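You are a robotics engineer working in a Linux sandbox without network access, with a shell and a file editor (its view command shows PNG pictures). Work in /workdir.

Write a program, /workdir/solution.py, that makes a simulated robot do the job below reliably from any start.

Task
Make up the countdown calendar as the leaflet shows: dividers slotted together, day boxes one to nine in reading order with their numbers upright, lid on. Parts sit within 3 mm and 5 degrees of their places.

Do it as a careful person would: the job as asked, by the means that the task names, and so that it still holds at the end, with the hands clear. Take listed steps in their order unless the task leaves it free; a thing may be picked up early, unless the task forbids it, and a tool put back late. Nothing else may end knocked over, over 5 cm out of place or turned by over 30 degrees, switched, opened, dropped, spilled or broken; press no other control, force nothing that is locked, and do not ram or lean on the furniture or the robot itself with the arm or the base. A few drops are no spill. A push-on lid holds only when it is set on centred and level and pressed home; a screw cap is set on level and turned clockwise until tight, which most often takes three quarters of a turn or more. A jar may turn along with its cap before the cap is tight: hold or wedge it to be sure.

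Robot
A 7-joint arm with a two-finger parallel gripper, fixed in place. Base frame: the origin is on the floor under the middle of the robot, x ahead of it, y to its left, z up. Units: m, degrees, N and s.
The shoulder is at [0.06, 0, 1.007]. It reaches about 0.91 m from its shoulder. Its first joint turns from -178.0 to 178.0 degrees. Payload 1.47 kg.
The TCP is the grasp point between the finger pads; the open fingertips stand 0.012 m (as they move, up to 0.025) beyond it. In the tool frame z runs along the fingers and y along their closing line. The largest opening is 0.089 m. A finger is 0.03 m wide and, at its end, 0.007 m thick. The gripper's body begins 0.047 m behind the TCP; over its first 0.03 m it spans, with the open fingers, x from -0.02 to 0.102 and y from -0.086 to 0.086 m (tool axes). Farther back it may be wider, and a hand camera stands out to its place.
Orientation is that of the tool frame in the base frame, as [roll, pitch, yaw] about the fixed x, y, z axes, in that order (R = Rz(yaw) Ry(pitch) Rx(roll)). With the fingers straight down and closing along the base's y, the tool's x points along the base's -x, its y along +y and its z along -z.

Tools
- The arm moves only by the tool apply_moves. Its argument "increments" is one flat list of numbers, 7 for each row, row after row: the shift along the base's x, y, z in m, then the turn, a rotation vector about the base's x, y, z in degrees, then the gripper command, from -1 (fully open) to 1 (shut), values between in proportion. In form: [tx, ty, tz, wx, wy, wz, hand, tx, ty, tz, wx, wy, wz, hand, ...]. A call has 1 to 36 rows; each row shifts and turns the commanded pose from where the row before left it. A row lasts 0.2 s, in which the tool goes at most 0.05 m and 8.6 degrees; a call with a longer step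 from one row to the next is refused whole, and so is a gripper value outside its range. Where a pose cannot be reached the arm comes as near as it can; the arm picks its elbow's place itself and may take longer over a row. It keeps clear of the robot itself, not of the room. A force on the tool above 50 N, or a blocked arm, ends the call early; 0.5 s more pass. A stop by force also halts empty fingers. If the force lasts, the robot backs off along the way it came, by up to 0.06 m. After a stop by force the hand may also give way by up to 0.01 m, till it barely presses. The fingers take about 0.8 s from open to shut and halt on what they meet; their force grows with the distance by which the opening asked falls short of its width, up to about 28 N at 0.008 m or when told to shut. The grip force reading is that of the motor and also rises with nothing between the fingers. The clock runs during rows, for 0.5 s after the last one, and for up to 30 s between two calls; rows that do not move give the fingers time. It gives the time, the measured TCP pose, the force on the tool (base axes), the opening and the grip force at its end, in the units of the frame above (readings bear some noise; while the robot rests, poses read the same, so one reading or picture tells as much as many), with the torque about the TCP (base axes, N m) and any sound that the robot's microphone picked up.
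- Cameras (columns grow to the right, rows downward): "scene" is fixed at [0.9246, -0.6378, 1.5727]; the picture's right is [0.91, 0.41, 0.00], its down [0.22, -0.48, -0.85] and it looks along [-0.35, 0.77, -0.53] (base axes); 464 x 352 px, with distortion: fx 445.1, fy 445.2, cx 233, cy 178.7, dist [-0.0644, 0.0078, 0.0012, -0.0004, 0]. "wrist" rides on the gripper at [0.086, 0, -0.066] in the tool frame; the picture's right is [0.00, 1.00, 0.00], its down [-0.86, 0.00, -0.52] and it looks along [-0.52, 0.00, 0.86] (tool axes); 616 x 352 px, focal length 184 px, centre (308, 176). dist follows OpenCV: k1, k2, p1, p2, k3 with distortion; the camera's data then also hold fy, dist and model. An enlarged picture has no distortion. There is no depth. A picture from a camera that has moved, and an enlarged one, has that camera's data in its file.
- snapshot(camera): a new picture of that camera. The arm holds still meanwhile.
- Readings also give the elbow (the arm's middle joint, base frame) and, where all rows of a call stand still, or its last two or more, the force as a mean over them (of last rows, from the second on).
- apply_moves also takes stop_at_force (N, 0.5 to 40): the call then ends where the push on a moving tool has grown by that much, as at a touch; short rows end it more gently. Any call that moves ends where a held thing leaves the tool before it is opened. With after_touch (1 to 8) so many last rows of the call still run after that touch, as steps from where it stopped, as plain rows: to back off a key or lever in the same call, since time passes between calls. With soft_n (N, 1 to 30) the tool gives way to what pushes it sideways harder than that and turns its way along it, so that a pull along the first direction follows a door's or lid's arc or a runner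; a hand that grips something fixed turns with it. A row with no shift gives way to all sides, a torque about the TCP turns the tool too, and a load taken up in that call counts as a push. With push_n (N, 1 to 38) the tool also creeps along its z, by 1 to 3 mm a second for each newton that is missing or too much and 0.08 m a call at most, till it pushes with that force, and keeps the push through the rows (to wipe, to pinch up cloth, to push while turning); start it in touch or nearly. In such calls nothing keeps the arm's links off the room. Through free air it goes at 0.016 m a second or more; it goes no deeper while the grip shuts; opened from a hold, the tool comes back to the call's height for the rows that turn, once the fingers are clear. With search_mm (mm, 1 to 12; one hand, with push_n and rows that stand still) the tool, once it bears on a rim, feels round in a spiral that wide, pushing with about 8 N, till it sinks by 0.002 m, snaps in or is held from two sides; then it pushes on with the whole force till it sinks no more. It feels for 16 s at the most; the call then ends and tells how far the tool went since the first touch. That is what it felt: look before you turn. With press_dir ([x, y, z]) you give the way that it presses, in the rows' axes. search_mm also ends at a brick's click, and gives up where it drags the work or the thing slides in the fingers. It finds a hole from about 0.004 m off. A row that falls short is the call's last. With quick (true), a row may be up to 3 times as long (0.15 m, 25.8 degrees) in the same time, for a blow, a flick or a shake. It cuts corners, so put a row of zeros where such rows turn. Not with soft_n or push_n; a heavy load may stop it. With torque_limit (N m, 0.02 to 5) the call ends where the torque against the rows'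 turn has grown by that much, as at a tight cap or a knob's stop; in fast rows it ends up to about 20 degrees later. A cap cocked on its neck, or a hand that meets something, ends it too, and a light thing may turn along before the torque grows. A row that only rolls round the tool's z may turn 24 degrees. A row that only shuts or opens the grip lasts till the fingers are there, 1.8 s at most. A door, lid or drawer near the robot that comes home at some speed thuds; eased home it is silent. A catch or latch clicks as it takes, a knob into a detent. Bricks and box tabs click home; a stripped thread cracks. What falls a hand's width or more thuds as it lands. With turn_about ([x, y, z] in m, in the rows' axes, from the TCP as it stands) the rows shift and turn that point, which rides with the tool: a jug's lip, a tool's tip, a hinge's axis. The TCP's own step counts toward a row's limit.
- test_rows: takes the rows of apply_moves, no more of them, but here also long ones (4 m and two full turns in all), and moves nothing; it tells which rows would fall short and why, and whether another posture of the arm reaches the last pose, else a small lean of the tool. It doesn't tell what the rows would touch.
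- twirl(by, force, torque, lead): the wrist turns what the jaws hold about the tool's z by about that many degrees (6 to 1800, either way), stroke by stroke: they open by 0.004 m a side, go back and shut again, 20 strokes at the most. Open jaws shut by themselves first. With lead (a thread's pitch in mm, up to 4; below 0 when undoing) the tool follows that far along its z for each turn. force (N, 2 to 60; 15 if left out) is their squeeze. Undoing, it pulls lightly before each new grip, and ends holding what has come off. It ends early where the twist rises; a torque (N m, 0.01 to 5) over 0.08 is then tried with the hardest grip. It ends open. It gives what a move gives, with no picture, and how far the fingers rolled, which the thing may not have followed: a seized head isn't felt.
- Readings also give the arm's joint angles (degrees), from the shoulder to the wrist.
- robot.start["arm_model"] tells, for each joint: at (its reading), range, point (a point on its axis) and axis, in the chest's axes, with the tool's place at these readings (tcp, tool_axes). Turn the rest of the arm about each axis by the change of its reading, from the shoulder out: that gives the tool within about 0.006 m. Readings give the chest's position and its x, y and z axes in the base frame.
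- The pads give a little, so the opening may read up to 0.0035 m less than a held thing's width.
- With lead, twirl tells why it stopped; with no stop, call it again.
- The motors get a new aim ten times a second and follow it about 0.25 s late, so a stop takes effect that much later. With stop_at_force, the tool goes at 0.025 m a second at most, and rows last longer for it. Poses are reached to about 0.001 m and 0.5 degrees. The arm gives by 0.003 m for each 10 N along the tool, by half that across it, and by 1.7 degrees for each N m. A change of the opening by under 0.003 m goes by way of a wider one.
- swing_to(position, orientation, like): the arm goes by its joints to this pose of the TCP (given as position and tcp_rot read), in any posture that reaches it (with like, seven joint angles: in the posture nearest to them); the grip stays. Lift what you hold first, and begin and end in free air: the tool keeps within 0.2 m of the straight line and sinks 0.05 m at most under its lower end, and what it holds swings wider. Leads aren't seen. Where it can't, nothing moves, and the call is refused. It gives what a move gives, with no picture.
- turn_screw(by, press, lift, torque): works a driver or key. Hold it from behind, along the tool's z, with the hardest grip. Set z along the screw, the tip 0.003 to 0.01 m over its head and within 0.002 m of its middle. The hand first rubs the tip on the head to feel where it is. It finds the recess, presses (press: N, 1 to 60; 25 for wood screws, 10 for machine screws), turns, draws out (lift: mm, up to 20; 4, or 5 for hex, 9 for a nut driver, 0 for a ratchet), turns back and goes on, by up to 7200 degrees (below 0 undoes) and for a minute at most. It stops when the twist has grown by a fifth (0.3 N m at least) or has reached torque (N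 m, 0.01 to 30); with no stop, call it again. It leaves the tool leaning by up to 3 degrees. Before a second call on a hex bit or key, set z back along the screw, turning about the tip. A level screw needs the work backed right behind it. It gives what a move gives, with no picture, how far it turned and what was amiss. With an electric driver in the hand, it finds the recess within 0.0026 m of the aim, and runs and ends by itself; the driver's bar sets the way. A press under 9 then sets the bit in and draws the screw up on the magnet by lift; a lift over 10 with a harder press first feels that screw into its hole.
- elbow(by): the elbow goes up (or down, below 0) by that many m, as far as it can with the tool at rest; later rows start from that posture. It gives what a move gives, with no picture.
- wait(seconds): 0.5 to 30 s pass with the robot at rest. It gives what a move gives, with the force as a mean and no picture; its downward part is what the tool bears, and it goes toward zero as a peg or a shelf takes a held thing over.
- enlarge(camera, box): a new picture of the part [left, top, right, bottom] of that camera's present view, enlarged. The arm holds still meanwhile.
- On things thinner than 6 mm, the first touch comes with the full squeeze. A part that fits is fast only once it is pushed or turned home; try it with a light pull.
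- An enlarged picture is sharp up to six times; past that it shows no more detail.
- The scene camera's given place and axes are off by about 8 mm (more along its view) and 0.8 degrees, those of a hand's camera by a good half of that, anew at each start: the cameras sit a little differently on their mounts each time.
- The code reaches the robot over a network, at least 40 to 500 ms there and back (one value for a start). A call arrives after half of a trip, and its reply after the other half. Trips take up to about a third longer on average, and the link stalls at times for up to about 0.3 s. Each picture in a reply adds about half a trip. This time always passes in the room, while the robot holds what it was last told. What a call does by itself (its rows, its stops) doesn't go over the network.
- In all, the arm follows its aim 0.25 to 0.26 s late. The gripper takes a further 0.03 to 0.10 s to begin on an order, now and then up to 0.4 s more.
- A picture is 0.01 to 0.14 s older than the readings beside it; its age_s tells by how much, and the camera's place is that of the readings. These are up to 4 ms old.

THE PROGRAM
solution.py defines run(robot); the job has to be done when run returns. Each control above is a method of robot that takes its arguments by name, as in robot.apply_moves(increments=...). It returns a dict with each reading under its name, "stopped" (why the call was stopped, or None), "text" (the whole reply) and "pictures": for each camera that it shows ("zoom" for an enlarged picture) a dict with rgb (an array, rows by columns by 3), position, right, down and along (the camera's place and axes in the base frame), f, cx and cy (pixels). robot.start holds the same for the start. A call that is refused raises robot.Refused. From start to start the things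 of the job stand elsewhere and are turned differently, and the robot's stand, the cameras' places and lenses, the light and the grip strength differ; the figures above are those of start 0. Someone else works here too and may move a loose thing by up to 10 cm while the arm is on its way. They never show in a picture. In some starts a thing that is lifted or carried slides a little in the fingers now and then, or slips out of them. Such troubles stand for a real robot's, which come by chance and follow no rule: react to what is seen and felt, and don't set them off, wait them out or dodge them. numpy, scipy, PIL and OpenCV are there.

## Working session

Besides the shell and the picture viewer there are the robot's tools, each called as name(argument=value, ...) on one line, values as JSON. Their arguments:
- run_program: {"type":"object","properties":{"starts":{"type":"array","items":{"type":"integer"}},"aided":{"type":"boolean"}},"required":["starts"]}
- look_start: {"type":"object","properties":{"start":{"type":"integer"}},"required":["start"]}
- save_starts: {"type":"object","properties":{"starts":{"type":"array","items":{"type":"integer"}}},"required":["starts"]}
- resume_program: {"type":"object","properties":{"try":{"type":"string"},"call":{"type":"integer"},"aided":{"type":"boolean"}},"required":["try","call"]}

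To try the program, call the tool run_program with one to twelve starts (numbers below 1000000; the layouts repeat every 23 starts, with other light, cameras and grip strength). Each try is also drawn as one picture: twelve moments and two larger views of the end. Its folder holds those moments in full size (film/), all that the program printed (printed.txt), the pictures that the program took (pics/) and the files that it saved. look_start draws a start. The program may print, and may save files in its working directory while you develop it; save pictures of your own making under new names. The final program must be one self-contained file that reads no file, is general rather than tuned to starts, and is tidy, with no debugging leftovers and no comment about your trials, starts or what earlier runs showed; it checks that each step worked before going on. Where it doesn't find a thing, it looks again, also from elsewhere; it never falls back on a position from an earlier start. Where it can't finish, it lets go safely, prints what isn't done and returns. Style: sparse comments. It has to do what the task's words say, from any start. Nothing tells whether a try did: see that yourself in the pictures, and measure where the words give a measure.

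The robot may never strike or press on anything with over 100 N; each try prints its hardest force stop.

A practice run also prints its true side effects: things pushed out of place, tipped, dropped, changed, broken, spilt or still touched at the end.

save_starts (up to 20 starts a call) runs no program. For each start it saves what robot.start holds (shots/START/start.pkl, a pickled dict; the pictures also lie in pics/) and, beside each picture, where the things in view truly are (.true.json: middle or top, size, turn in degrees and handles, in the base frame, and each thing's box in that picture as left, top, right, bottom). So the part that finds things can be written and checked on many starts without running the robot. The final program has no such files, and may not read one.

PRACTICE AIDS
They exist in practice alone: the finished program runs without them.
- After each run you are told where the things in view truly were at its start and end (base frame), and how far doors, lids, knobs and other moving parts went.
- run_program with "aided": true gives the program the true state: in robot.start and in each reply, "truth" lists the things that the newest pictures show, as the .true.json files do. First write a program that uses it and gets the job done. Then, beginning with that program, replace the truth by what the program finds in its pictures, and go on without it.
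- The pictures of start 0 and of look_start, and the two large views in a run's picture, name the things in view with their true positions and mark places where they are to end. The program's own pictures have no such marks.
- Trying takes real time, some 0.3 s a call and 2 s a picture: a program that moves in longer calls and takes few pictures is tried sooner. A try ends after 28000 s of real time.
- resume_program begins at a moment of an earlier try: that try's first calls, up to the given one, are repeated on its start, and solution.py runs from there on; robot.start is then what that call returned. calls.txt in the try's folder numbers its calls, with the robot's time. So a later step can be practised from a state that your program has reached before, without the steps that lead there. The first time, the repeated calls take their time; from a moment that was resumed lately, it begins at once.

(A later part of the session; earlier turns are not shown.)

```bash
cd /workdir; cat src/20_edges.py src/30_case.py
```

```text
def line(a, b, step):
    """Points along a segment, each with its direction."""
    a, b = np.array(a, float), np.array(b, float)
    n = max(int(np.linalg.norm(b - a) / step), 1)
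    return np.hstack([a + (np.arange(n)[:, None] + 0.5) / n * (b - a), np.tile(unit(b - a), (n, 1))])


def square(half, z, step, gap=0.0):
    """Edge points of a square, anticlockwise from above."""
    side = line([-half + gap, -half, z], [half - gap, -half, z], step)
    return np.vstack([np.hstack([side[:, :3] @ rz(a).T, side[:, 3:] @ rz(a).T]) for a in (0, 90, 180, 270)])


def placed(pose, edges):
    return np.hstack([pose(edges[:, :3]), edges[:, 3:] @ pose.R.T])


def across(view, edges):
    """Pixels of edge points, and unit normals that point to the left of each edge as the camera sees it."""
    uv = view.project(edges[:, :3])
    along = unit(view.project(edges[:, :3] + 1e-4 * edges[:, 3:]) - uv)
    return uv, np.stack([along[:, 1], -along[:, 0]], -1)


def profiles(view, uv, normal, reach, image=None, spread=1.5):
    """The picture along each normal in half-pixel steps, averaged a little along the edge."""
    steps = np.arange(-np.ceil(reach * 2), np.ceil(reach * 2) + 1) / 2
    along = np.stack([-normal[:, 1], normal[:, 0]], -1)
    grid = uv[:, None] + steps[None, :, None] * normal[:, None]
    return steps, sum(view.sample(grid + s * spread * along[:, None], image) for s in (-1, -0.5, 0, 0.5, 1)) / 5


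def slope(profile):
    """Change per pixel along the profiles, smoothed."""
    kernel = np.array([-1, -3, -4, 0, 4, 3, 1], np.float32) / 13
    padded = np.concatenate([profile[:, :1]] * 3 + [profile] + [profile[:, -1:]] * 3, 1)
    return sum(k * padded[:, i:i + profile.shape[1]] for i, k in enumerate(kernel) if k)


def peaks(steps, strength, reach, fits=1.0):
    """Offset and worth of the best local maximum in each row; nearer ones and those that fit are preferred."""
    middle = strength[:, 1:-1]
    worth = (strength * fits)[:, 1:-1]
    top = (middle >= strength[:, :-2]) & (middle >= strength[:, 2:]) & (np.abs(steps[1:-1]) <= reach)
    i = np.argmax(np.where(top, worth * np.exp(-0.7 * (steps[1:-1] / reach) ** 2), -1e9), 1)
    rows = np.arange(len(strength))
    a, b, c = (strength[rows, i + k] for k in (0, 1, 2))
    offset = steps[i + 1] + np.clip(0.25 * (a - c) / np.minimum(a - 2 * b + c, -1e-6), -0.5, 0.5)
    return offset, np.where(top.any(1), worth[rows, i], 0)


def solve(residuals, n, scale, prior=None, rounds=6):
    """Robust Gauss-Newton from zero. residuals(x) gives errors and weights; prior gives each unknown's spread."""
    x = np.zeros(n)
    stiffness = np.zeros(n) + 1e-9 if prior is None else 1 / np.asarray(prior, float) ** 2
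    r0, weight = residuals(x)
    J = np.column_stack([(residuals(x + 0.01 * e)[0] - r0) / 0.01 for e in np.eye(n)])
    for k in range(rounds):
        r = r0 + J @ x
        w = weight / (1 + (r / (scale * max(3 - k, 1))) ** 2) ** 2
        x = -np.linalg.solve((J.T * w) @ J + np.diag(stiffness), (J.T * w) @ r0)
    return x, r0 + J @ x


class Plan:
    """A grid on a level plane, for looking at pictures from straight above."""

    def __init__(self, frame, half_x, half_y, step):
        self.frame, self.step = frame, step
        self.middle = np.array([round(half_x / step), round(half_y / step)])
        x, y = np.meshgrid(*(np.arange(-m, m + 1) * step for m in self.middle))
        self.points = frame(np.stack([x, y, 0 * x], -1))

    def of(self, view):
        """The picture laid on the grid, and where it is valid."""
        uv = view.project(self.points)
        blur = 0.45 * self.step / max(view.pixel_size(self.frame.p), 1e-5)
        image = cv2.GaussianBlur(view.rgb, (0, 0), min(blur, 6)) if blur > 0.6 else view.rgb
        valid = view.inside(uv, 1)
        if view.tool is not None:
            coarse = self.points[::3, ::3]
            hidden = hidden_by_hand(view, coarse.reshape(-1, 3)).reshape(coarse.shape[:2])
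            hidden = cv2.dilate(hidden.astype(np.uint8), np.ones((3, 3), np.uint8))
            valid &= hidden.repeat(3, 0).repeat(3, 1)[:valid.shape[0], :valid.shape[1]] == 0
        return view.sample(uv, image), valid

    def point(self, column, row):
        return self.frame([*((np.array([column, row]) - self.middle) * self.step), 0])

    def turned(self, image, angle):
        """The image on this grid turned about its middle, and a function from its pixels to points."""
        R = rz(angle)[:2, :2]
        M = np.column_stack([R, self.middle - R @ self.middle])
        out = cv2.warpAffine(image, M, image.shape[1::-1], flags=cv2.INTER_LINEAR | cv2.WARP_INVERSE_MAP)
        return out, lambda column, row: self.point(*(M @ [column, row, 1]))


def shifted(image, dx, dy):
    return cv2.warpAffine(image, np.array([[1, 0, -dx], [0, 1, -dy]], float), image.shape[1::-1])


def best_pixel(score):
    _, value, _, where = cv2.minMaxLoc(score.astype(np.float32))
    return value, where


def tint(rgb):
    """Colour without brightness: red against green, and blue against both."""
    log = np.log(np.asarray(rgb, np.float32) + 8)
    return np.stack([log[..., 0] - log[..., 1], log[..., 2] - (log[..., 0] + log[..., 1]) / 2], -1)


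class Paint:
    """Tells how much a colour is like that of one part."""

    def __init__(self, tint, tolerance):
        self.tint, self.tolerance = np.asarray(tint), tolerance

    def __call__(self, rgb):
        rgb = np.asarray(rgb, np.float32)
        level = rgb.max(-1, keepdims=True)
        shade = np.exp([self.tint[0] / 2, -self.tint[0] / 2, self.tint[1]])
        shade = shade / shade.max()
        # Very bright light clips the strongest channel, and dim light dulls the colour.
        glare = np.clip(rgb[..., np.argsort(shade)[1], None] / np.sort(shade)[1], 255, 400)
        expected = np.where(level > 248, np.minimum(shade * glare, 255), shade * (level + 8) - 8)
        expected = np.maximum(expected, 8 * shade)
        distance = np.linalg.norm(tint(rgb) - tint(expected), axis=-1)
        return (1 / (1 + (distance / self.tolerance) ** 4) * np.clip(level[..., 0] / 12 - 0.7, 0, 1)).astype(np.float32)


def ring(step, inner, outer):
    n = int(outer / step) + 1
    radius = np.hypot(*np.mgrid[-n:n + 1, -n:n + 1]) * step
    kernel = ((radius >= inner) & (radius <= outer)).astype(np.float32)
    return kernel / kernel.sum()


def corners(half_x, half_y, low, high):
    return np.array([[x, y, z] for x in (-half_x, half_x) for y in (-half_y, half_y) for z in (low, high)])


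class Marks:
    """Edge points of a model, matched with where a picture shows them."""

    def __init__(self, view, points, uv, normal, weight):
        self.view, self.points, self.uv, self.normal, self.weight = view, points, uv, normal, weight

    def errors(self, pose):
        """In millimetres."""
        pixels = ((self.view.project(pose(self.points)) - self.uv) * self.normal).sum(1)
        return pixels * self.view.pixel_size(pose.p) * 1000


def fit_pose(match, pose, reaches, prior, axes=np.eye(3)):
    """Refines a pose on edges. match(pose, reach) gives Marks; prior is in mm and degrees about the axes."""
    for reach in reaches:
        marks = match(pose, reach)
        weight = np.concatenate([m.weight for m in marks])
        if len(weight) < 8:
            return pose, 0.0

        def changed(x):
            return pose.moved(axes @ x[:3] / 1000, axes @ x[3:])

        def residuals(x):
            trial = changed(x)
            return np.concatenate([m.errors(trial) for m in marks]), weight

        x, errors = solve(residuals, 6, 400 * reach, prior)
        pose = changed(x)
    return pose, float(np.mean(np.minimum(weight, 1) / (1 + (errors / (500 * reaches[-1])) ** 2)))


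# The case's frame lies in the middle of its rim, with the label toward -y.
RIM_OUT, RIM_IN, LINER_IN = 0.083, 0.078, 0.074
CASE_HEIGHT, CASE_DEPTH, LINER_DROP, PITCH = 0.062, 0.054, 0.006, 0.050
BOARD_HALF, BOARD_THICK = (0.39, 0.16), 0.008


def find_board(views, z, shoulder):
    """The board's pose, y pointing away from the robot, and the share of it that shows green."""
    plan = Plan(Pose([shoulder[0], shoulder[1], z]), 1.1, 1.1, 0.008)
    green, seen = 0.0, 0.0
    for view in views:
        image, valid = plan.of(view)
        t = tint(image)
        green = green + valid * ((t[..., 0] < -0.10) & (np.abs(t[..., 1]) < 0.35))
        seen = seen + valid
    votes = np.where(green > 0, 1.0, -0.25 * (seen > 0)).astype(np.float32)
    size = tuple(int(2 * half / plan.step) | 1 for half in BOARD_HALF)
    found = []
    for angle in range(0, 180, 2):
        image, point = plan.turned(votes, angle)
        value, where = best_pixel(cv2.blur(image, size, borderType=cv2.BORDER_CONSTANT))
        found.append((value, angle, point(*where)))
    value, angle, middle = max(found, key=lambda f: f[0])
    if rz(angle)[:, 1] @ (middle - shoulder) < 0:
        angle += 180
    return Pose(middle, rz(angle)), value


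def spot_case(view, near, spread, angles, heights):
    """Looks for the rim's bright square. Returns a score and a pose."""
    best = (-1.0, near)
    step = 0.002
    band, side, length = 0.0055 / step, (RIM_OUT + RIM_IN) / 2 / step, int(0.14 / step) | 1
    for dz in heights:
        centre = view.cam.p + (near.p - view.cam.p) * (1 - dz / (view.cam.p[2] - near.p[2]))
        plan = Plan(Pose(centre, near.R), spread + 0.125, spread + 0.125, step)
        image, valid = plan.of(view)
        layers = np.dstack([np.log(image[..., 2] + 10), valid]).astype(np.float32)
        for angle in angles:
            both, point = plan.turned(layers, angle)
            light, ok = both[..., 0], both[..., 1] > 0.99
            sides = []
            for dx, dy in ((1, 0), (0, 1)):
                a, b = (light - shifted(light, s * band * dx, s * band * dy) for s in (1, -1))
                ridge = np.where(ok, np.clip(np.minimum(a, b), -0.1, 0.3), 0.03).astype(np.float32)
                ridge = cv2.blur(ridge, (1, length) if dx else (length, 1))
                sides += [shifted(ridge, s * side * dx, s * side * dy) for s in (1, -1)]
            sides = np.sort(sides, 0)
            value, where = best_pixel((sides[0] + 2 * sides[1] + sides[2]) / 4)
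            if value > best[0]:
                best = (value, Pose(point(*where), near.R @ rz(angle)))
    return best


def rim_marks(view, case, reach, hidden=None):
    points, places, normals, weights = [], [], [], []
    pixels = max(reach / view.pixel_size(case.p), 1.2)
    for half, sign in ((RIM_OUT, 1), (RIM_IN, -1)):
        model = square(half, 0, 0.003, 0.006)
        edges = placed(case, model)
        uv, normal = across(view, edges)
        steps, profile = profiles(view, uv, normal, pixels + 2)
        offset, height = peaks(steps, sign * slope(profile[..., 2]), pixels)
        ok = view.inside(uv, 3) & ~hidden_by_hand(view, edges[:, :3])
        if hidden is not None:
            ok &= ~hidden(edges[:, :3])
        points.append(model[ok, :3])
        places.append((uv + offset[:, None] * normal)[ok])
        normals.append(normal[ok])
        weights.append(np.clip(height[ok] / 8, 0, 1))
    return Marks(view, *map(np.concatenate, (points, places, normals, weights)))


def fit_case(view, case, prior=(3, 3, 0.5, 0.02, 0.02, 2), hidden=None):
    return fit_pose(lambda pose, reach: [rim_marks(view, pose, reach, hidden)], case,
                    (0.003, 0.002, 0.0012, 0.001), prior)


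def calibrate(views, mount, case):
    """The camera's true mount and the case's pose, from pictures of the rim taken with the hand turned many ways."""
    marks = []
    for view in views:
        _, pose = spot_case(view, case, 0.035, (-3, -1, 1, 3), np.arange(-0.02, 0.021, 0.005))
        pose, support = fit_case(view, pose, (5, 5, 5, 1, 1, 2))
        if support > 0.45:
            marks.append(rim_marks(view, pose, 0.001))
    if len(marks) < 4:
        raise Trouble("the case's rim was not seen often enough to calibrate the camera")
    weight = np.concatenate([m.weight for m in marks])

    def changed(x):
        return mount @ Pose(x[:3] / 1000, turn(x[3:6])), case.moved(x[6:9] / 1000, [0, 0, x[9]])

    def residuals(x):
        trial_mount, trial_case = changed(x)
        for m in marks:
            m.view.cam = m.view.tool @ trial_mount
        return np.concatenate([m.errors(trial_case) for m in marks]), weight

    for scale in (10, 3, 1, 0.4, 0.4):
        x, errors = solve(residuals, 10, scale, [10] * 3 + [2] * 3 + [20] * 3 + [5])
        mount, case = changed(x)
    for view in views:
        view.cam = view.tool @ mount
    return mount, case, float(np.median(np.abs(errors)))


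def rim_white(views, case):
    """The colour of white in this light."""
    points = case(square((RIM_OUT + RIM_IN) / 2, 0, 0.004)[:, :3])
    colours = []
    for view in views:
        uv = view.project(points)
        colours.append(view.sample(uv[view.inside(uv) & ~hidden_by_hand(view, points)]))
    colours = np.vstack(colours)
    level = colours.max(1)
    return np.median(tint(colours[level <= max(240, np.percentile(level, 15))]), 0)


def label_share(view, case, white):
    """The share of the case's front wall that shows red."""
    x, z = np.meshgrid(np.linspace(-0.062, 0.062, 32), np.linspace(-0.044, -0.016, 8))
    points = case(np.column_stack([x.ravel(), np.full(x.size, -RIM_OUT), z.ravel()]))
    colour = tint(view.sample(view.project(points))) - white
    return float(np.mean((colour[:, 0] > 0.4) & (colour[:, 0] > -0.9 * colour[:, 1])))
```

```bash
cd /workdir; cat src/50_card.py src/52_loose.py
```

```text
# A divider's frame lies in the middle of its top edge, with x along it. The rack's lies level with the top edges.
CARD_HALF, CARD_THICK, CARD_HEIGHT = 0.077, 0.002, 0.034
CARD_TINTS = {"brown": (0.23, -0.40), "grey": (0.0, 0.03)}
RACK_HALF, RACK_TOP, RACK_RAILS = (0.066, 0.076), 0.040, 0.020
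RACK_SLOTS = (-0.06, -0.02, 0.02, 0.06)


def card_paint(kind, white):
    return Paint(white + CARD_TINTS[kind], 0.16)


def ridge_of(image, width):
    """How much each pixel stands out from those this many rows above and below it."""
    image = image.astype(np.float32)
    above, below = (np.linalg.norm(image - shifted(image, 0, s * width), axis=-1) for s in (1, -1))
    return np.minimum(above, below) / np.sqrt(image.mean(-1) + 20)


def spot_rack(view, board, white, avoid):
    """The rack is a patch of bare wood on the green board, crossed by thin bright lines."""
    plan = Plan(board.raised(RACK_RAILS), 0.46, 0.24, 0.002)
    image, valid = plan.of(view)
    bare = np.clip((tint(image) - white)[..., 0] / 0.12 + 1.3, 0, 1)
    valid &= np.abs(avoid.inv()(plan.points)[..., :2]).max(-1) > RIM_OUT + 0.005
    layers = np.dstack([(bare - 0.5) * valid, np.log(image[..., 2] + 10)]).astype(np.float32)
    found = []
    for angle in range(0, 180, 3):
        both, point = plan.turned(layers, angle)
        wood, light = both[..., 0], both[..., 1]
        inner = cv2.blur(wood, (61, 69))
        sides = [shifted(cv2.blur(wood, (9, 69)), s * 40, 0) for s in (1, -1)]
        ends = [shifted(cv2.blur(wood, (61, 5)), 0, s * 42) for s in (1, -1)]
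        lines = cv2.blur(np.clip(2 * light - shifted(light, 0, 3) - shifted(light, 0, -3), -0.3, 1), (65, 1))
        lines = cv2.dilate(lines, np.ones((69, 1), np.uint8))
        value, where = best_pixel(inner - (sum(sides) + np.minimum(*ends)) / 3 + 0.5 * lines)
        found.append((value, angle, point(*where)))
    value, angle, middle = max(found, key=lambda f: f[0])
    return value, Pose(middle, board.R @ rz(wrap(angle, 180))).raised(RACK_TOP - RACK_RAILS)


def fit_rack(view, near, white, expected):
    """The rack's pose from the dividers of the expected kinds in it, and the kind of divider in each slot."""
    found = []
    for frame in (near, near @ Pose(R=rz(90))):
        plan = Plan(frame, 0.11, 0.10, 0.0005)
        image, valid = plan.of(view)
        ridge = np.clip(ridge_of(image, 5) / 3, 0, 1) * valid
        layers = [(ridge * card_paint(kind, white)(image)).astype(np.float32) for kind in expected]
        for angle in np.arange(-6, 6.1, 0.5):
            turned, (point, *_) = zip(*(plan.turned(layer, angle) for layer in layers))
            lines = np.max([cv2.blur(layer, (309, 1)) for layer in turned], 0)
            value, where = best_pixel(sum(shifted(lines, 0, int(y / plan.step)) for y in RACK_SLOTS)[150:-150, 180:-180])
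            found.append((value, Pose(point(where[0] + 180, where[1] + 150), frame.R @ rz(angle))))
    value, rack = max(found, key=lambda f: f[0])
    kinds = []
    for y in RACK_SLOTS:
        x = np.r_[-0.074:-0.067:8j, 0.067:0.074:8j, -0.02:0.02:8j]
        colours = view.sample(view.project(rack(np.column_stack([x, y + 0 * x, 0 * x]))))
        shares = {kind: np.mean(card_paint(kind, white)(colours)) for kind in CARD_TINTS}
        kind = max(shares, key=shares.get)
        kinds.append(kind if shares[kind] > 0.4 else None)
    return rack, kinds, value


def edge_strip(view, card, x, y):
    """The picture on the plane of a divider's top edge: one row for each y, one column for each x."""
    grid = np.stack([*np.meshgrid(x, y), np.zeros((len(y), len(x)))], -1)
    uv = view.project(card(grid))
    return view.sample(uv), view.inside(uv, 1)


def card_line(view, card, reach, paint):
    """Marks on the middle line of a divider's top edge."""
    step = 0.00025
    x, y = np.arange(-0.073, 0.073, 0.0005), np.arange(-reach - 0.003, reach + 0.003, step)
    strip, valid = edge_strip(view, card, x, y)
    worth = cv2.blur((np.clip(ridge_of(strip, 9) / 2, 0, 1) * paint(strip) * valid).astype(np.float32), (17, 9))
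    worth = worth[12:-12, 4::8]
    model = np.column_stack([x[4::8], np.zeros((worth.shape[1], 2))])
    _, normal = across(view, placed(card, np.hstack([model, np.tile([1, 0, 0], (len(model), 1))])))
    found = card(model + y[12 + worth.argmax(0), None] * [0, 1, 0])
    ok = view.inside(view.project(found)) & ~hidden_by_hand(view, found)
    return Marks(view, model[ok], view.project(found)[ok], normal[ok], np.clip(worth.max(0) / 0.5, 0, 1)[ok])


def card_end(view, card, side, reach, paint):
    """A mark on one end of a divider's top edge."""
    end = np.array([[side * CARD_HALF, 0, 0]])
    ray = card.inv()(view.cam.p) - end[0]
    x = side * (CARD_HALF + np.linalg.norm(ray) / ray[2] * np.arange(-reach - 0.003, reach + 0.003, 0.0001))
    strip, valid = edge_strip(view, card, x, np.array([-0.0027, -0.0022, -0.0003, 0, 0.0003, 0.0022, 0.0027]))
    middle, beside = strip[2:5].mean(0), strip[[0, 1, 5, 6]].mean(0)
    n = int(np.clip(15000 * view.pixel_size(card(end[0])), 3, 14))
    noise = np.sqrt(middle.mean() + 20)

    def change(values):
        kernel = np.r_[np.ones(n), 0, -np.ones(n)] / n
        return np.linalg.norm([np.convolve(channel, kernel, "same") for channel in values.T], axis=0) / noise

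    ridge = np.tanh(np.linalg.norm(middle - beside, axis=1) / noise / 1.5)
    inside = np.convolve(paint(middle) * ridge, np.r_[np.zeros(24), np.ones(21)] / 21, "same") * valid.all(0)
    worth = (np.minimum(change(middle), change(middle - beside)) * inside)[30:-30]
    worth *= np.exp(-0.7 * np.linspace(-1, 1, len(worth)) ** 2)
    uv = view.project(card([[x[30 + worth.argmax()], 0, 0]]))
    normal = unit(view.project(card(end * 1.001)) - view.project(card(end)))
    return Marks(view, end, uv, normal, 8 * np.clip([worth.max() / 0.8], 0, 1) ** 2)


def fit_card(view, card, paint):
    """A divider that stands in the rack, seen from within its own plane."""
    level = 0.01, 0.01, 0.01
    card, _ = fit_pose(lambda pose, reach: [card_line(view, pose, reach, paint)], card,
                       (0.006, 0.003, 0.0015), (0.01, 5, *level, 3), card.R)

    def match(pose, reach):
        return [card_line(view, pose, 0.0015, paint)] + [card_end(view, pose, side, reach, paint) for side in (1, -1)]

    return fit_pose(match, card, (0.008, 0.003, 0.0015), (5, 1, *level, 1), card.R)


# A loose divider is described by a frame in its middle, with x along it and y across its thickness.
CARD_MIDDLE = Pose(-CARD_HEIGHT / 2 * UP)


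def straight_edges(view, paint, near):
    """Long straight edges with the paint on one side: the rays to the two ends of each."""
    found = cv2.createLineSegmentDetector().detect((16 * np.sqrt(view.rgb[..., 0])).astype(np.uint8))[0]
    ends = np.zeros((0, 2, 2)) if found is None else found.reshape(-1, 2, 2)
    ends = ends[np.linalg.norm(ends[:, 1] - ends[:, 0], axis=1) * view.pixel_size(near) > 0.025]
    beside = 2.5 * unit(ends[:, 1] - ends[:, 0])[:, ::-1] * [1, -1]
    points = np.linspace(ends[:, 0], ends[:, 1], 9)
    like = np.maximum(*(paint(view.sample(points + s * beside)).mean(0) for s in (1, -1)))
    return unit(view.on_plane(ends[like > 0.4], near[2] - 0.1) - view.cam.p)


def lines_in_space(views, paint, near):
    """The middles and directions of the lines on which the straight edges of two pictures could lie."""
    middles, directions = [], []
    for (a, rays_a), (b, rays_b) in combinations([(view.cam.p, straight_edges(view, paint, near)) for view in views], 2):
        rays_a, rays_b = rays_a[:, None], rays_b[None]
        plane_a, plane_b = (unit(np.cross(rays[..., :1, :], rays[..., 1:, :])) for rays in (rays_a, rays_b))
        crossing = np.cross(plane_a, plane_b)
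        ends_a = a + rays_a * ((plane_b @ (b - a)) / (rays_a * plane_b).sum(-1))[..., None]
        ends_b = b + rays_b * ((plane_a @ (a - b)) / (rays_b * plane_a).sum(-1))[..., None]
        along_a, along_b = ((ends * unit(crossing)).sum(-1) for ends in (ends_a, ends_b))
        low, high = np.maximum(along_a.min(-1), along_b.min(-1)), np.minimum(along_a.max(-1), along_b.max(-1))
        direction = unit(crossing[..., 0, :])
        middle = ends_a[..., 0, :] + ((low + high) / 2 - along_a[..., 0])[..., None] * direction
        ok = (high - low > 0.02) & (np.linalg.norm(crossing[..., 0, :], axis=-1) > 0.1)
        ok &= (np.abs(middle - near) < [0.17, 0.17, 0.09]).all(-1)
        middles.append(middle[ok])
        directions.append(direction[ok])
    return np.vstack(middles), np.vstack(directions)


def card_judge(views, paint):
    """A function that rates many plates at once: sharp edges all round, and even paint within."""
    layers = []
    for view in views:
        image = cv2.GaussianBlur(np.sqrt(view.rgb + 10), (0, 0), 1)
        dx, dy = (cv2.Sobel(image, -1, *order) / 8 for order in ((1, 0), (0, 1)))
        layers.append(np.dstack([(dx * dx).sum(-1), (dx * dy).sum(-1), (dy * dy).sum(-1), paint(view.rgb)]))

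    def judge(middles, along, up, reach, with_ends):
        def at(x, z):
            return middles[:, None] + x[:, None] * along[:, None] + z[:, None] * up[:, None]

        x, z = (np.ravel(g) for g in np.meshgrid(np.linspace(-reach, reach, 12), [-CARD_HEIGHT / 2, CARD_HEIGHT / 2]))
        sides = [(at(x, z), along)]
        if with_ends:
            sides.append((at(np.repeat([-CARD_HALF, CARD_HALF], 4), np.tile(np.linspace(-0.012, 0.012, 4), 2)), up))
        total = 0.0
        for view, layer in zip(views, layers):
            xx, _, yy, like = view.sample(view.project(at(x, 0.4 * z)), layer).T
            even = (like / (1 + (xx + yy) / 0.02)).mean(0)
            for (points, way), weight in zip(sides, (1, 0.5)):
                uv = view.project(points)
                u, v = unit(view.project(points + 1e-3 * way[:, None]) - uv).T
                xx, xy, yy, _ = view.sample(uv, layer).T
                sharp = np.sqrt(np.maximum(xx * v * v - 2 * xy * u * v + yy * u * u, 0))
                skew = np.sqrt(np.maximum(xx * u * u + 2 * xy * u * v + yy * v * v, 0))
                total = total + weight * even * (np.tanh((sharp - 2 * skew).clip(0) / 0.3) * view.inside(uv).T).mean(0)
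        return total / len(views)

    return judge


def plate_marks(view, plate, reach, paint):
    eye = plate.inv()(view.cam.p)
    rim = np.array([[-1, 0, -1], [1, 0, -1], [1, 0, 1], [-1, 0, 1]]) * [CARD_HALF, 0, CARD_HEIGHT / 2]
    rim = rim[::-1] if eye[1] > 0 else rim
    model = np.vstack([line(rim[i - 1], rim[i], 0.004 if i % 2 else 0.0015)[1:-1] for i in range(4)])
    outward = np.cross(model[:, 3:], [0, -np.sign(eye[1]), 0])
    model[:, 1] = -np.sign(eye[1] * ((eye - model[:, :3]) * outward).sum(1)) * CARD_THICK / 2
    edges = placed(plate, model)
    uv, normal = across(view, edges)
    pixels = max(reach / view.pixel_size(plate.p), 1.2)
    steps, profile = profiles(view, uv, normal, pixels + 3)
    contrast = np.linalg.norm(slope(profile), axis=-1) / np.sqrt(profile.mean(-1) + 20)
    like = np.pad(paint(profile), ((0, 0), (0, 4)), mode="edge")[:, 4:]
    offset, height = peaks(steps, np.sqrt(contrast), pixels, like)
    ok = view.inside(uv, 3) & ~hidden_by_hand(view, edges[:, :3])
    return Marks(view, model[ok, :3], (uv + offset[:, None] * normal)[ok], normal[ok], np.clip(height[ok] / 0.6, 0, 1))


def slot_signs(views, plate):
    """How plainly two slots cut into the plate's upper edge."""
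    x, z = np.meshgrid([-PITCH / 2, PITCH / 2], np.linspace(0.004, 0.012, 5))
    signs = []
    for view in views:
        left, *middle, right = (view.sample(view.project(plate(np.stack([x + dx, 0 * x, z], -1))))
                                for dx in (-0.005, -0.001, 0, 0.001, 0.005))
        apart = np.max([np.minimum(*(np.linalg.norm(m - beside, axis=-1) for beside in (left, right))) for m in middle], 0)
        signs.append(np.tanh(apart / np.sqrt(left.mean(-1) + 20) / 2).mean(0))
    return float(np.sort(signs, 0)[-2:].mean(0).min())


def find_loose_cards(views, kind, white, near):
    """Dividers in any attitude near a point, from pictures taken from several sides; the surest first."""
    paint = Paint(white + CARD_TINTS[kind], 0.22)
    judge = card_judge(views, paint)
    middles, along = lines_in_space(views, paint, near)
    if not len(middles):
        return []
    level = unit(np.cross(along, UP))
    angles = np.radians(np.arange(0, 360, 4))[:, None, None]
    ups = np.cos(angles) * level + np.sin(angles) * np.cross(along, level)
    scores = np.array([judge(middles + CARD_HEIGHT / 2 * up, along, up, 0.03, False) for up in ups])
    best = np.argsort(-scores.max(0))[:120]
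    along, up = along[best], ups[scores.argmax(0)[best], best]
    middles = middles[best] + CARD_HEIGHT / 2 * up + np.arange(-0.066, 0.067, 0.0015)[:, None, None] * along
    scores = np.array([judge(middle, along, up, 0.071, True) for middle in middles])
    starts, found = [], []
    for i in np.argsort(-scores.max(0)):
        plate = Pose(middles[scores[:, i].argmax(), i], np.column_stack([along[i], np.cross(up[i], along[i]), up[i]]))
        if len(starts) < 12 and all(np.linalg.norm(plate.p - start.p) > 0.004 for start in starts):
            starts.append(plate)
    for start in starts:
        plate, support = fit_pose(lambda pose, reach: [plate_marks(view, pose, reach, paint) for view in views], start,
                                  (0.003, 0.002, 0.0012, 0.001), (3, 3, 3, 3, 3, 3))
        plate = max((plate, plate @ Pose(R=turn([180, 0, 0]))), key=lambda pose: slot_signs(views, pose))
        slots = slot_signs(views, plate)
        if kind == "grey":
            plate = plate @ Pose(R=turn([180, 0, 0]))
        found.append((support, slots, plate @ CARD_MIDDLE.inv()))
    return sorted(found, key=lambda f: -f[0] - f[1])
```

```bash
cd /workdir; cat src/60_parts.py
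```

```text
class Setback(Exception):
    """A step went wrong in a way that a new look and a new try can mend."""


# The tool's pose in the part's frame, and the width between the pads.
Grasp = namedtuple("Grasp", "cost tool width")


def pinch(point, yaw, lean, width):
    """The tool with its fingertips' middle at the point, leaning about the closing line with the camera's side up."""
    R = rz(yaw) @ DOWN @ turn([0, lean, 0])
    return Pose(point - fingertip(width) * R[:, 2], R)


def knob_pinch(base, yaw, lean, width):
    """A grasp of a knob that keeps the fingertips' lower corner just clear of its base."""
    aside = rz(yaw) @ [-0.006 * np.clip(lean / 25, -1, 1), 0, 0.015 * abs(np.sin(np.radians(lean)))]
    return pinch(base + aside, yaw, lean, width)


class Part:
    """A thing to be put into the case.

    seats are its right poses in the case's frame. gates are the heights above the seat at which it enters a narrow
    place, each with the way to keep to there. play tells in which directions it can be caught at a gate, and by how
    much it is shifted then. centre is the point that the fingers close on, with room to spare before they do.
    A tumbled part has to be set down the right way up and found anew before it can go in."""
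    centre = np.zeros(3)

    def __init__(self, job):
        self.job, self.arm = job, job.arm
        self.near, self.tumbled, self.done = None, False, False
        self.failed = []

    def gripped(self, held):
        """The pose in the tool's frame after the pads have centred and squared the part."""
        axis = held.R[:, 2]
        R = turn(np.degrees(np.cross(axis, unit(axis * [1, 0, 1])))) @ held.R
        return Pose(held(self.centre) * [1, 0, 1] - R @ self.centre, R)

    def vantage(self, pose, grasp):
        """Where the hand takes a last look before it grasps."""
        return (pose @ grasp).raised(self.standoff)

    def in_hand(self, held):
        return held

    def thread(self, seat):
        """Lowers the part through its gates. Returns None if it got home, or else the force that stopped it."""
        job, arm = self.job, self.arm
        goal = job.case @ seat @ job.held.inv()
        legs = []
        for height, way in self.gates:
            lane = goal.moved(job.case.R @ way)
            legs += [(lane.raised(height + 0.003), 0.003, True), (lane.raised(max(height - 0.003, 0.002)), 0.0008, False)]
        legs += [(goal.raised(0.004), 0.0025, False), (goal.raised(-0.005), 0.001, False)]
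        for pose, speed, exact in legs:
            if pose.p[2] > arm.aim.p[2] + 0.001 and not exact:
                continue
            push = job.lower(pose, speed, self.force)
            if push is not None:
                # The part may have slid down between the pads, so it can be home while the hand is still high.
                return None if arm.pose.p[2] < goal.p[2] + 0.011 else push
            if exact:
                arm.settle(pose)
        return None

    def caught_side(self, seat, push):
        """The side or corner at which the part bears, in its own frame."""
        job, arm = self.job, self.arm
        depth = (arm.pose @ job.held)(self.shape)[:, 2].min() - arm.pose.p[2]
        torque = arm.torque() - np.cross(depth * UP, push)
        side = (job.case @ seat).inv()(arm.pose.p + np.cross(UP, torque) / push[2]) * (self.play > 0)
        return np.where(np.abs(side) > 0.45 * np.abs(side).max(), np.sign(side), 0)

    def insert(self, seat):
        for _ in range(3):
            push = self.thread(seat)
            if push is None:
                return True
            self.job.held = self.job.held @ Pose(self.play * self.caught_side(seat, push))
            self.job.go(self.arm.aim.raised(0.004), speed=0.002)
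        return False

    def parking_places(self):
        """Lists of poses on the board; first those from which the part comes to stand upright."""
        def badness(R):
            tilt = Pose(R=R).tilt
            return tilt if tilt < 40 else 100 + abs(tilt - 90)

        spots = list(self.job.free_spots(np.linalg.norm(self.shape[0, :2])))
        for R in sorted((DOWN @ turn([0, lean, 0]) @ self.job.held.R for lean in range(-24, 49, 3)), key=badness):
            body = self.shape @ R.T
            rest = Pose(-flat(body.mean(0)) - body[:, 2].min() * UP, R)
            for spot in spots:
                yield [Pose(spot, rz(a)) @ rest for a in range(0, 360, 20)]


class Divider(Part):
    width, room, standoff, hover, force = CARD_THICK, 0.014, 0.046, 0.012, 3.0
    shape = corners(CARD_HALF, CARD_THICK / 2, -CARD_HEIGHT, 0)
    gates = [(CASE_DEPTH, np.zeros(3))]
    play = np.array([0.0012, 0, 0])

    def __init__(self, job, kind, side):
        super().__init__(job)
        self.kind, self.paint, self.name = kind, card_paint(kind, job.white), f"{kind} divider"
        frame = Pose(R=rz(0 if kind == "brown" else 90))
        self.seats = [frame @ Pose([0, side * PITCH / 2, CARD_HEIGHT - CASE_DEPTH], rz(a)) for a in (0, 180)]
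        self.blocks = [(self.seats[0].raised(-CARD_HEIGHT / 2), np.array([CARD_HALF, CARD_THICK / 2, CARD_HEIGHT / 2]))]
        self.home = None

    def locate(self):
        rack, kinds = self.job.find_rack({self.kind, "grey"})
        if self.kind not in kinds:
            raise Setback(f"no {self.name} stands in the rack")
        return rack @ Pose([0, RACK_SLOTS[kinds.index(self.kind)], 0])

    def grasps(self):
        for yaw in (0, 180):
            for lean in (0, 5, 10, 15, 20, 25, 30, 35):
                for along in (0, -0.006, 0.006):
                    tool = pinch(np.array([along, 0, -0.020]), yaw, lean, self.width)
                    for roll in (0, -4, 4):
                        yield Grasp(lean + 1500 * abs(along) + 2 * abs(roll), Pose(R=turn([roll, 0, 0])) @ tool, self.width)

    def vantage(self, pose, grasp):
        """The camera stays over the divider, so that it doesn't see an end face."""
        tool = super().vantage(pose, grasp)
        along = pose.inv()((tool @ self.arm.mount).p)[0]
        return tool.moved((np.clip(along, -0.058, 0.058) - along) * pose.R[:, 0])

    def confirm(self, pose):
        view = self.arm.look(pose(self.shape), 20)
        pose, support = fit_card(view, pose, self.paint)
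        ends = [card_end(view, pose, side, 0.0015, self.paint).weight[0] for side in (1, -1)]
        self.home = pose
        return pose if support > 0.5 and min(ends) > 0.5 else None

    def gripped(self, held):
        normal = held.R[:, 1] * np.sign(held.R[1, 1])
        return Pose(held.p * [1, 0, 1], turn(np.degrees(np.cross(normal, [0, 1, 0]))) @ held.R)

    def parking_places(self):
        yield [self.home]

    def seated(self, seat):
        return self.job.lies_flush(seat, 5)


class DayBox(Part):
    width, room, standoff, hover, force = 2 * KNOB_RADIUS, 0.015, 0.040, 0.012, 2.5
    shape = corners(BOX_HALF, BOX_HALF, -BOX_HEIGHT, 0)
    surroundings = corners(0.05, 0.05, -0.02, 0)
    centre = KNOB_AT + 0.006 * UP
    play = np.array([0.0008, 0.0008, 0])

    def __init__(self, job, number):
        super().__init__(job)
        self.paint, self.name = BoxPaint(number, job.white), f"day box {number}"
        cell = np.array([(number - 1) % 3 - 1, 1 - (number - 1) // 3, 0])
        self.seats = [Pose(PITCH * cell + (BOX_HEIGHT - CASE_DEPTH) * UP)]
        self.gates = [(CASE_DEPTH - LINER_DROP, -0.001 * cell)] * int(cell.any()) + [(CARD_HEIGHT, 0.0004 * cell)]
        self.blocks = [(self.seats[0].raised(-BOX_HEIGHT / 2), np.array([BOX_HALF, BOX_HALF, BOX_HEIGHT / 2])),
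                       (self.seats[0] @ Pose(self.centre), np.array([KNOB_RADIUS, KNOB_RADIUS, KNOB_HEIGHT / 2]))]
        self.view = None

    def spot(self, views, count):
        plan = Plan(self.job.board @ Pose([0, 0.07, BOX_HEIGHT - 0.004]), 0.56, 0.28, 0.0025)
        return [point + 0.004 * UP for score, point in spot_box(views, self.paint, plan, count) if score > 0.12]

    def places(self):
        yield from self.spot(self.job.overview, 2) if self.near is None else [self.near]
        yield from self.spot(self.job.look_over(), 5)

    def upright_box(self, view, near):
        pose, support = find_box(view, self.paint, near, 0.025)
        self.view, self.tumbled = view, False
        return pose if support > 0.55 and number_by_colour(view, pose, self.job.white) == self.paint.number else None

    def any_box(self, view, near):
        """A box in any attitude, looked at from three sides that the case doesn't hide."""
        job, paint = self.job, BoxPaint(self.paint.number, self.job.white, 0.91)
        (score, near), = spot_box([view], paint, Plan(Pose(near), 0.09, 0.09, 0.002), 1)
        if score < 0.12:
            return None
        away = max((job.case.R @ rz(a)[:, 0] for a in (0, 90, 180, 270)), key=lambda way: way @ (near - job.case.p))
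        views = [job.look_at(near + self.surroundings, 0.18, rz(a) @ away) for a in (-80, 0, 80)]
        views = [view for view in views if view is not None]
        if len(views) < 2:
            return None
        pose, support = find_tumbled_box(views, paint, near, job.white, job.case)
        for view in views:
            upright = self.upright_box(view, pose(BOX_MIDDLE) - BOX_MIDDLE if support > 0.5 else near)
            if upright and fit_box(views, upright, paint, knob=False)[1] > support - 0.1:
                return upright
        self.tumbled = True
        return pose if support > 0.5 else None

    def locate(self):
        untouched = self.near is None
        for near in self.places():
            view = self.job.look_at(near + self.surroundings, 0.18)
            pose = view and (untouched and self.upright_box(view, near) or self.any_box(view, near))
            if pose:
                return pose
        raise Setback(f"{self.name} was not found")

    def grasps(self):
        for yaw in range(0, 360, 15):
            for lean in (0, 6, 12, 18, 24, 30, 36, 42, -10, -20):
                cost = 1.5 * abs(lean) + 0.1 * abs(wrap(yaw, 90))
                yield Grasp(cost, knob_pinch(KNOB_AT + 0.002 * UP, yaw, lean, self.width), self.width)
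        if self.tumbled:
            yield from self.righting_grasps()

    def righting_grasps(self):
        def awkward(lean):
            """The hand can lean further with its camera on the upper side."""
            return 0.1 * abs(lean) + max(abs(lean) - (80 if lean > 0 else 55), 0)

        for yaw, lean in product(range(0, 360, 15), (50, 60, 70, 80, 90, -40, -50, -60, -70, -80, -90)):
            yield Grasp(85 + awkward(lean), knob_pinch(0.002 * UP, yaw, lean, self.width), self.width)
        for yaw, lean, shift in product(range(0, 360, 90), range(-170, 181, 10), (0, 0.009, -0.009)):
            tool = pinch(BOX_MIDDLE + shift * UP, yaw, lean, 2 * BOX_HALF)
            yield Grasp(70 + awkward(lean) + 1000 * abs(shift), tool.moved(-0.005 * tool.R[:, 2]), 2 * BOX_HALF)
        for yaw, lean in product((0, 180), range(0, 360, 15)):
            tool = Pose(R=turn([90, 0, 0])) @ pinch(np.zeros(3), yaw, lean, BOX_HEIGHT)
            yield Grasp(170 + abs(wrap(lean, 90)), tool.moved(BOX_MIDDLE - 0.01 * tool.R[:, 2]), BOX_HEIGHT)

    def confirm(self, pose):
        if self.tumbled:
            return pose
        view = self.arm.look(pose(self.shape), 20)
        alone, support = fit_box([view], pose, self.paint, (4, 4, 2, 2, 2, 4))
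        both, agreement = fit_box([view, self.view], alone, self.paint, reaches=(0.0015, 0.001, 0.0007))
        return both if min(support, agreement) > 0.5 else None

    def in_hand(self, held):
        tool = self.arm.pose
        view = self.arm.look((tool @ held)(self.shape), 20)
        best = (None, 0.45)
        for slide, pitch, spin in [(0, 0, 0), (4, 0, 0), (0, 12, 0), (0, -12, 0), (0, 0, 12), (0, 0, -12)]:
            start = held.moved([0, 0, slide / 1000], [0, pitch, spin])
            pose, support = fit_box([view], tool @ self.gripped(start), self.paint, (2, 0.3, 2, 0.4, 4, 4), axes=tool.R)
            if support > best[1]:
                best = (tool.inv() @ pose, support)
            if support > 0.75:
                break
        return best[0]

    def seated(self, seat):
        view = self.arm.look(seat(self.shape), 20)
        pose, support = fit_box([view], seat, self.paint, (2, 2, 1, 1, 1, 2), (0.002, 0.0012, 0.001),
                                hidden=lambda points: points[:, 2] < seat.p[2] - 0.003)
        if number_by_colour(view, pose, self.job.white) != self.paint.number:
            return False
        if support > 0.3 and np.linalg.norm(pose.p - seat.p) < 0.003:
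            return True
        return self.job.lies_flush(seat @ Pose(KNOB_AT + KNOB_HEIGHT * UP), 4)


class Lid(Part):
    name = "lid"
    width, room, standoff, hover, force = 2 * LID_KNOB_RADIUS, 0.019, 0.065, 0.05, 2.5
    shape = corners(LID_HALF, LID_HALF, -LID_THICK, 0)
    centre = 0.014 * UP
    seats = [Pose((LID_THICK - LINER_DROP) * UP, rz(a)) for a in (0, 90, 180, 270)]
    blocks = []
    view = None

    def on_case(self, point):
        return np.abs(self.job.case.inv()(point)[:2]).max() < RIM_OUT

    def spot(self, views):
        job = self.job
        found = [spot_lid(view, job.board.raised(LID_THICK), 0.5, 0.26, job.white, job.case) for view in views]
        return [pose.p for score, pose in sorted(found, key=lambda f: -f[0]) if score > 0.15]

    def places(self):
        if self.near is not None:
            yield self.near
        yield from self.spot(self.job.look_over())
        yield self.job.case.p

    def locate(self):
        job = self.job
        for near in self.places():
            near = flat(near) + (job.case if self.on_case(near) else job.board.raised(LID_THICK)).p[2] * UP
            self.view = job.look_at(near + corners(0.11, 0.11, 0, 0), 0.26)
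            if self.view is None:
                continue
            score, pose = spot_lid(self.view, Pose(near), 0.04, 0.04, job.white)
            pose = self.measure([self.view], pose)
            if score > 0.2 and pose is not None:
                return pose
        raise Setback("the lid was not found")

    def measure(self, views, pose):
        pose, knob, edges = fit_lid(views, pose, self.job.white)
        if knob > 0.6 and edges > 0.4:
            return pose
        # The edges of a lid that lies askew on the case don't stand out from the rim.
        return Pose(pose.p, self.job.case.R) if knob > 0.6 and self.on_case(pose.p) else None

    def grasps(self):
        for yaw in range(45, 360, 90):
            for lean in (0, 6, 12, 18, 24, 30, 36):
                yield Grasp(1.5 * lean, knob_pinch(0.006 * UP, yaw, lean, self.width), self.width)

    def confirm(self, pose):
        return self.measure([self.arm.look(), self.view], pose)

    def insert(self, seat):
        """Dips one corner into the case, slides it into the case's corner and lays the lid down."""
        job, arm = self.job, self.arm
        goal = job.case @ seat
        low = unit(flat((goal @ job.held.inv()).R[:, 1]))
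        dip = 2.5 * np.cross(UP, low)
        start = goal.moved(-0.005 * low, dip).raised(LINER_DROP) @ job.held.inv()
        if job.lower(start.raised(0.014), 0.004, self.force) is not None:
            return False
        arm.settle(start.raised(0.014))
        if job.lower(start.raised(-0.004), 0.0008, self.force) is None:
            return False
        touch = arm.pose.p[2] - start.p[2]
        arm.settle(start.raised(touch + 0.0013), 0.0005)
        for shift in (0.0084, -0.0012):
            job.go(arm.aim.moved(shift * low), speed=0.001, rest=1)
        level = goal.moved(0.0022 * low).raised(touch) @ job.held.inv()
        if job.lower(level.raised(0.003), 0.0005, self.force) is None:
            job.lower(level.raised(-0.004), 0.0008, self.force)
        return arm.pose.p[2] < level.p[2] + 0.002

    def seated(self, seat):
        return self.job.lies_flush(seat.raised(LID_KNOB_HEIGHT), 12)
```

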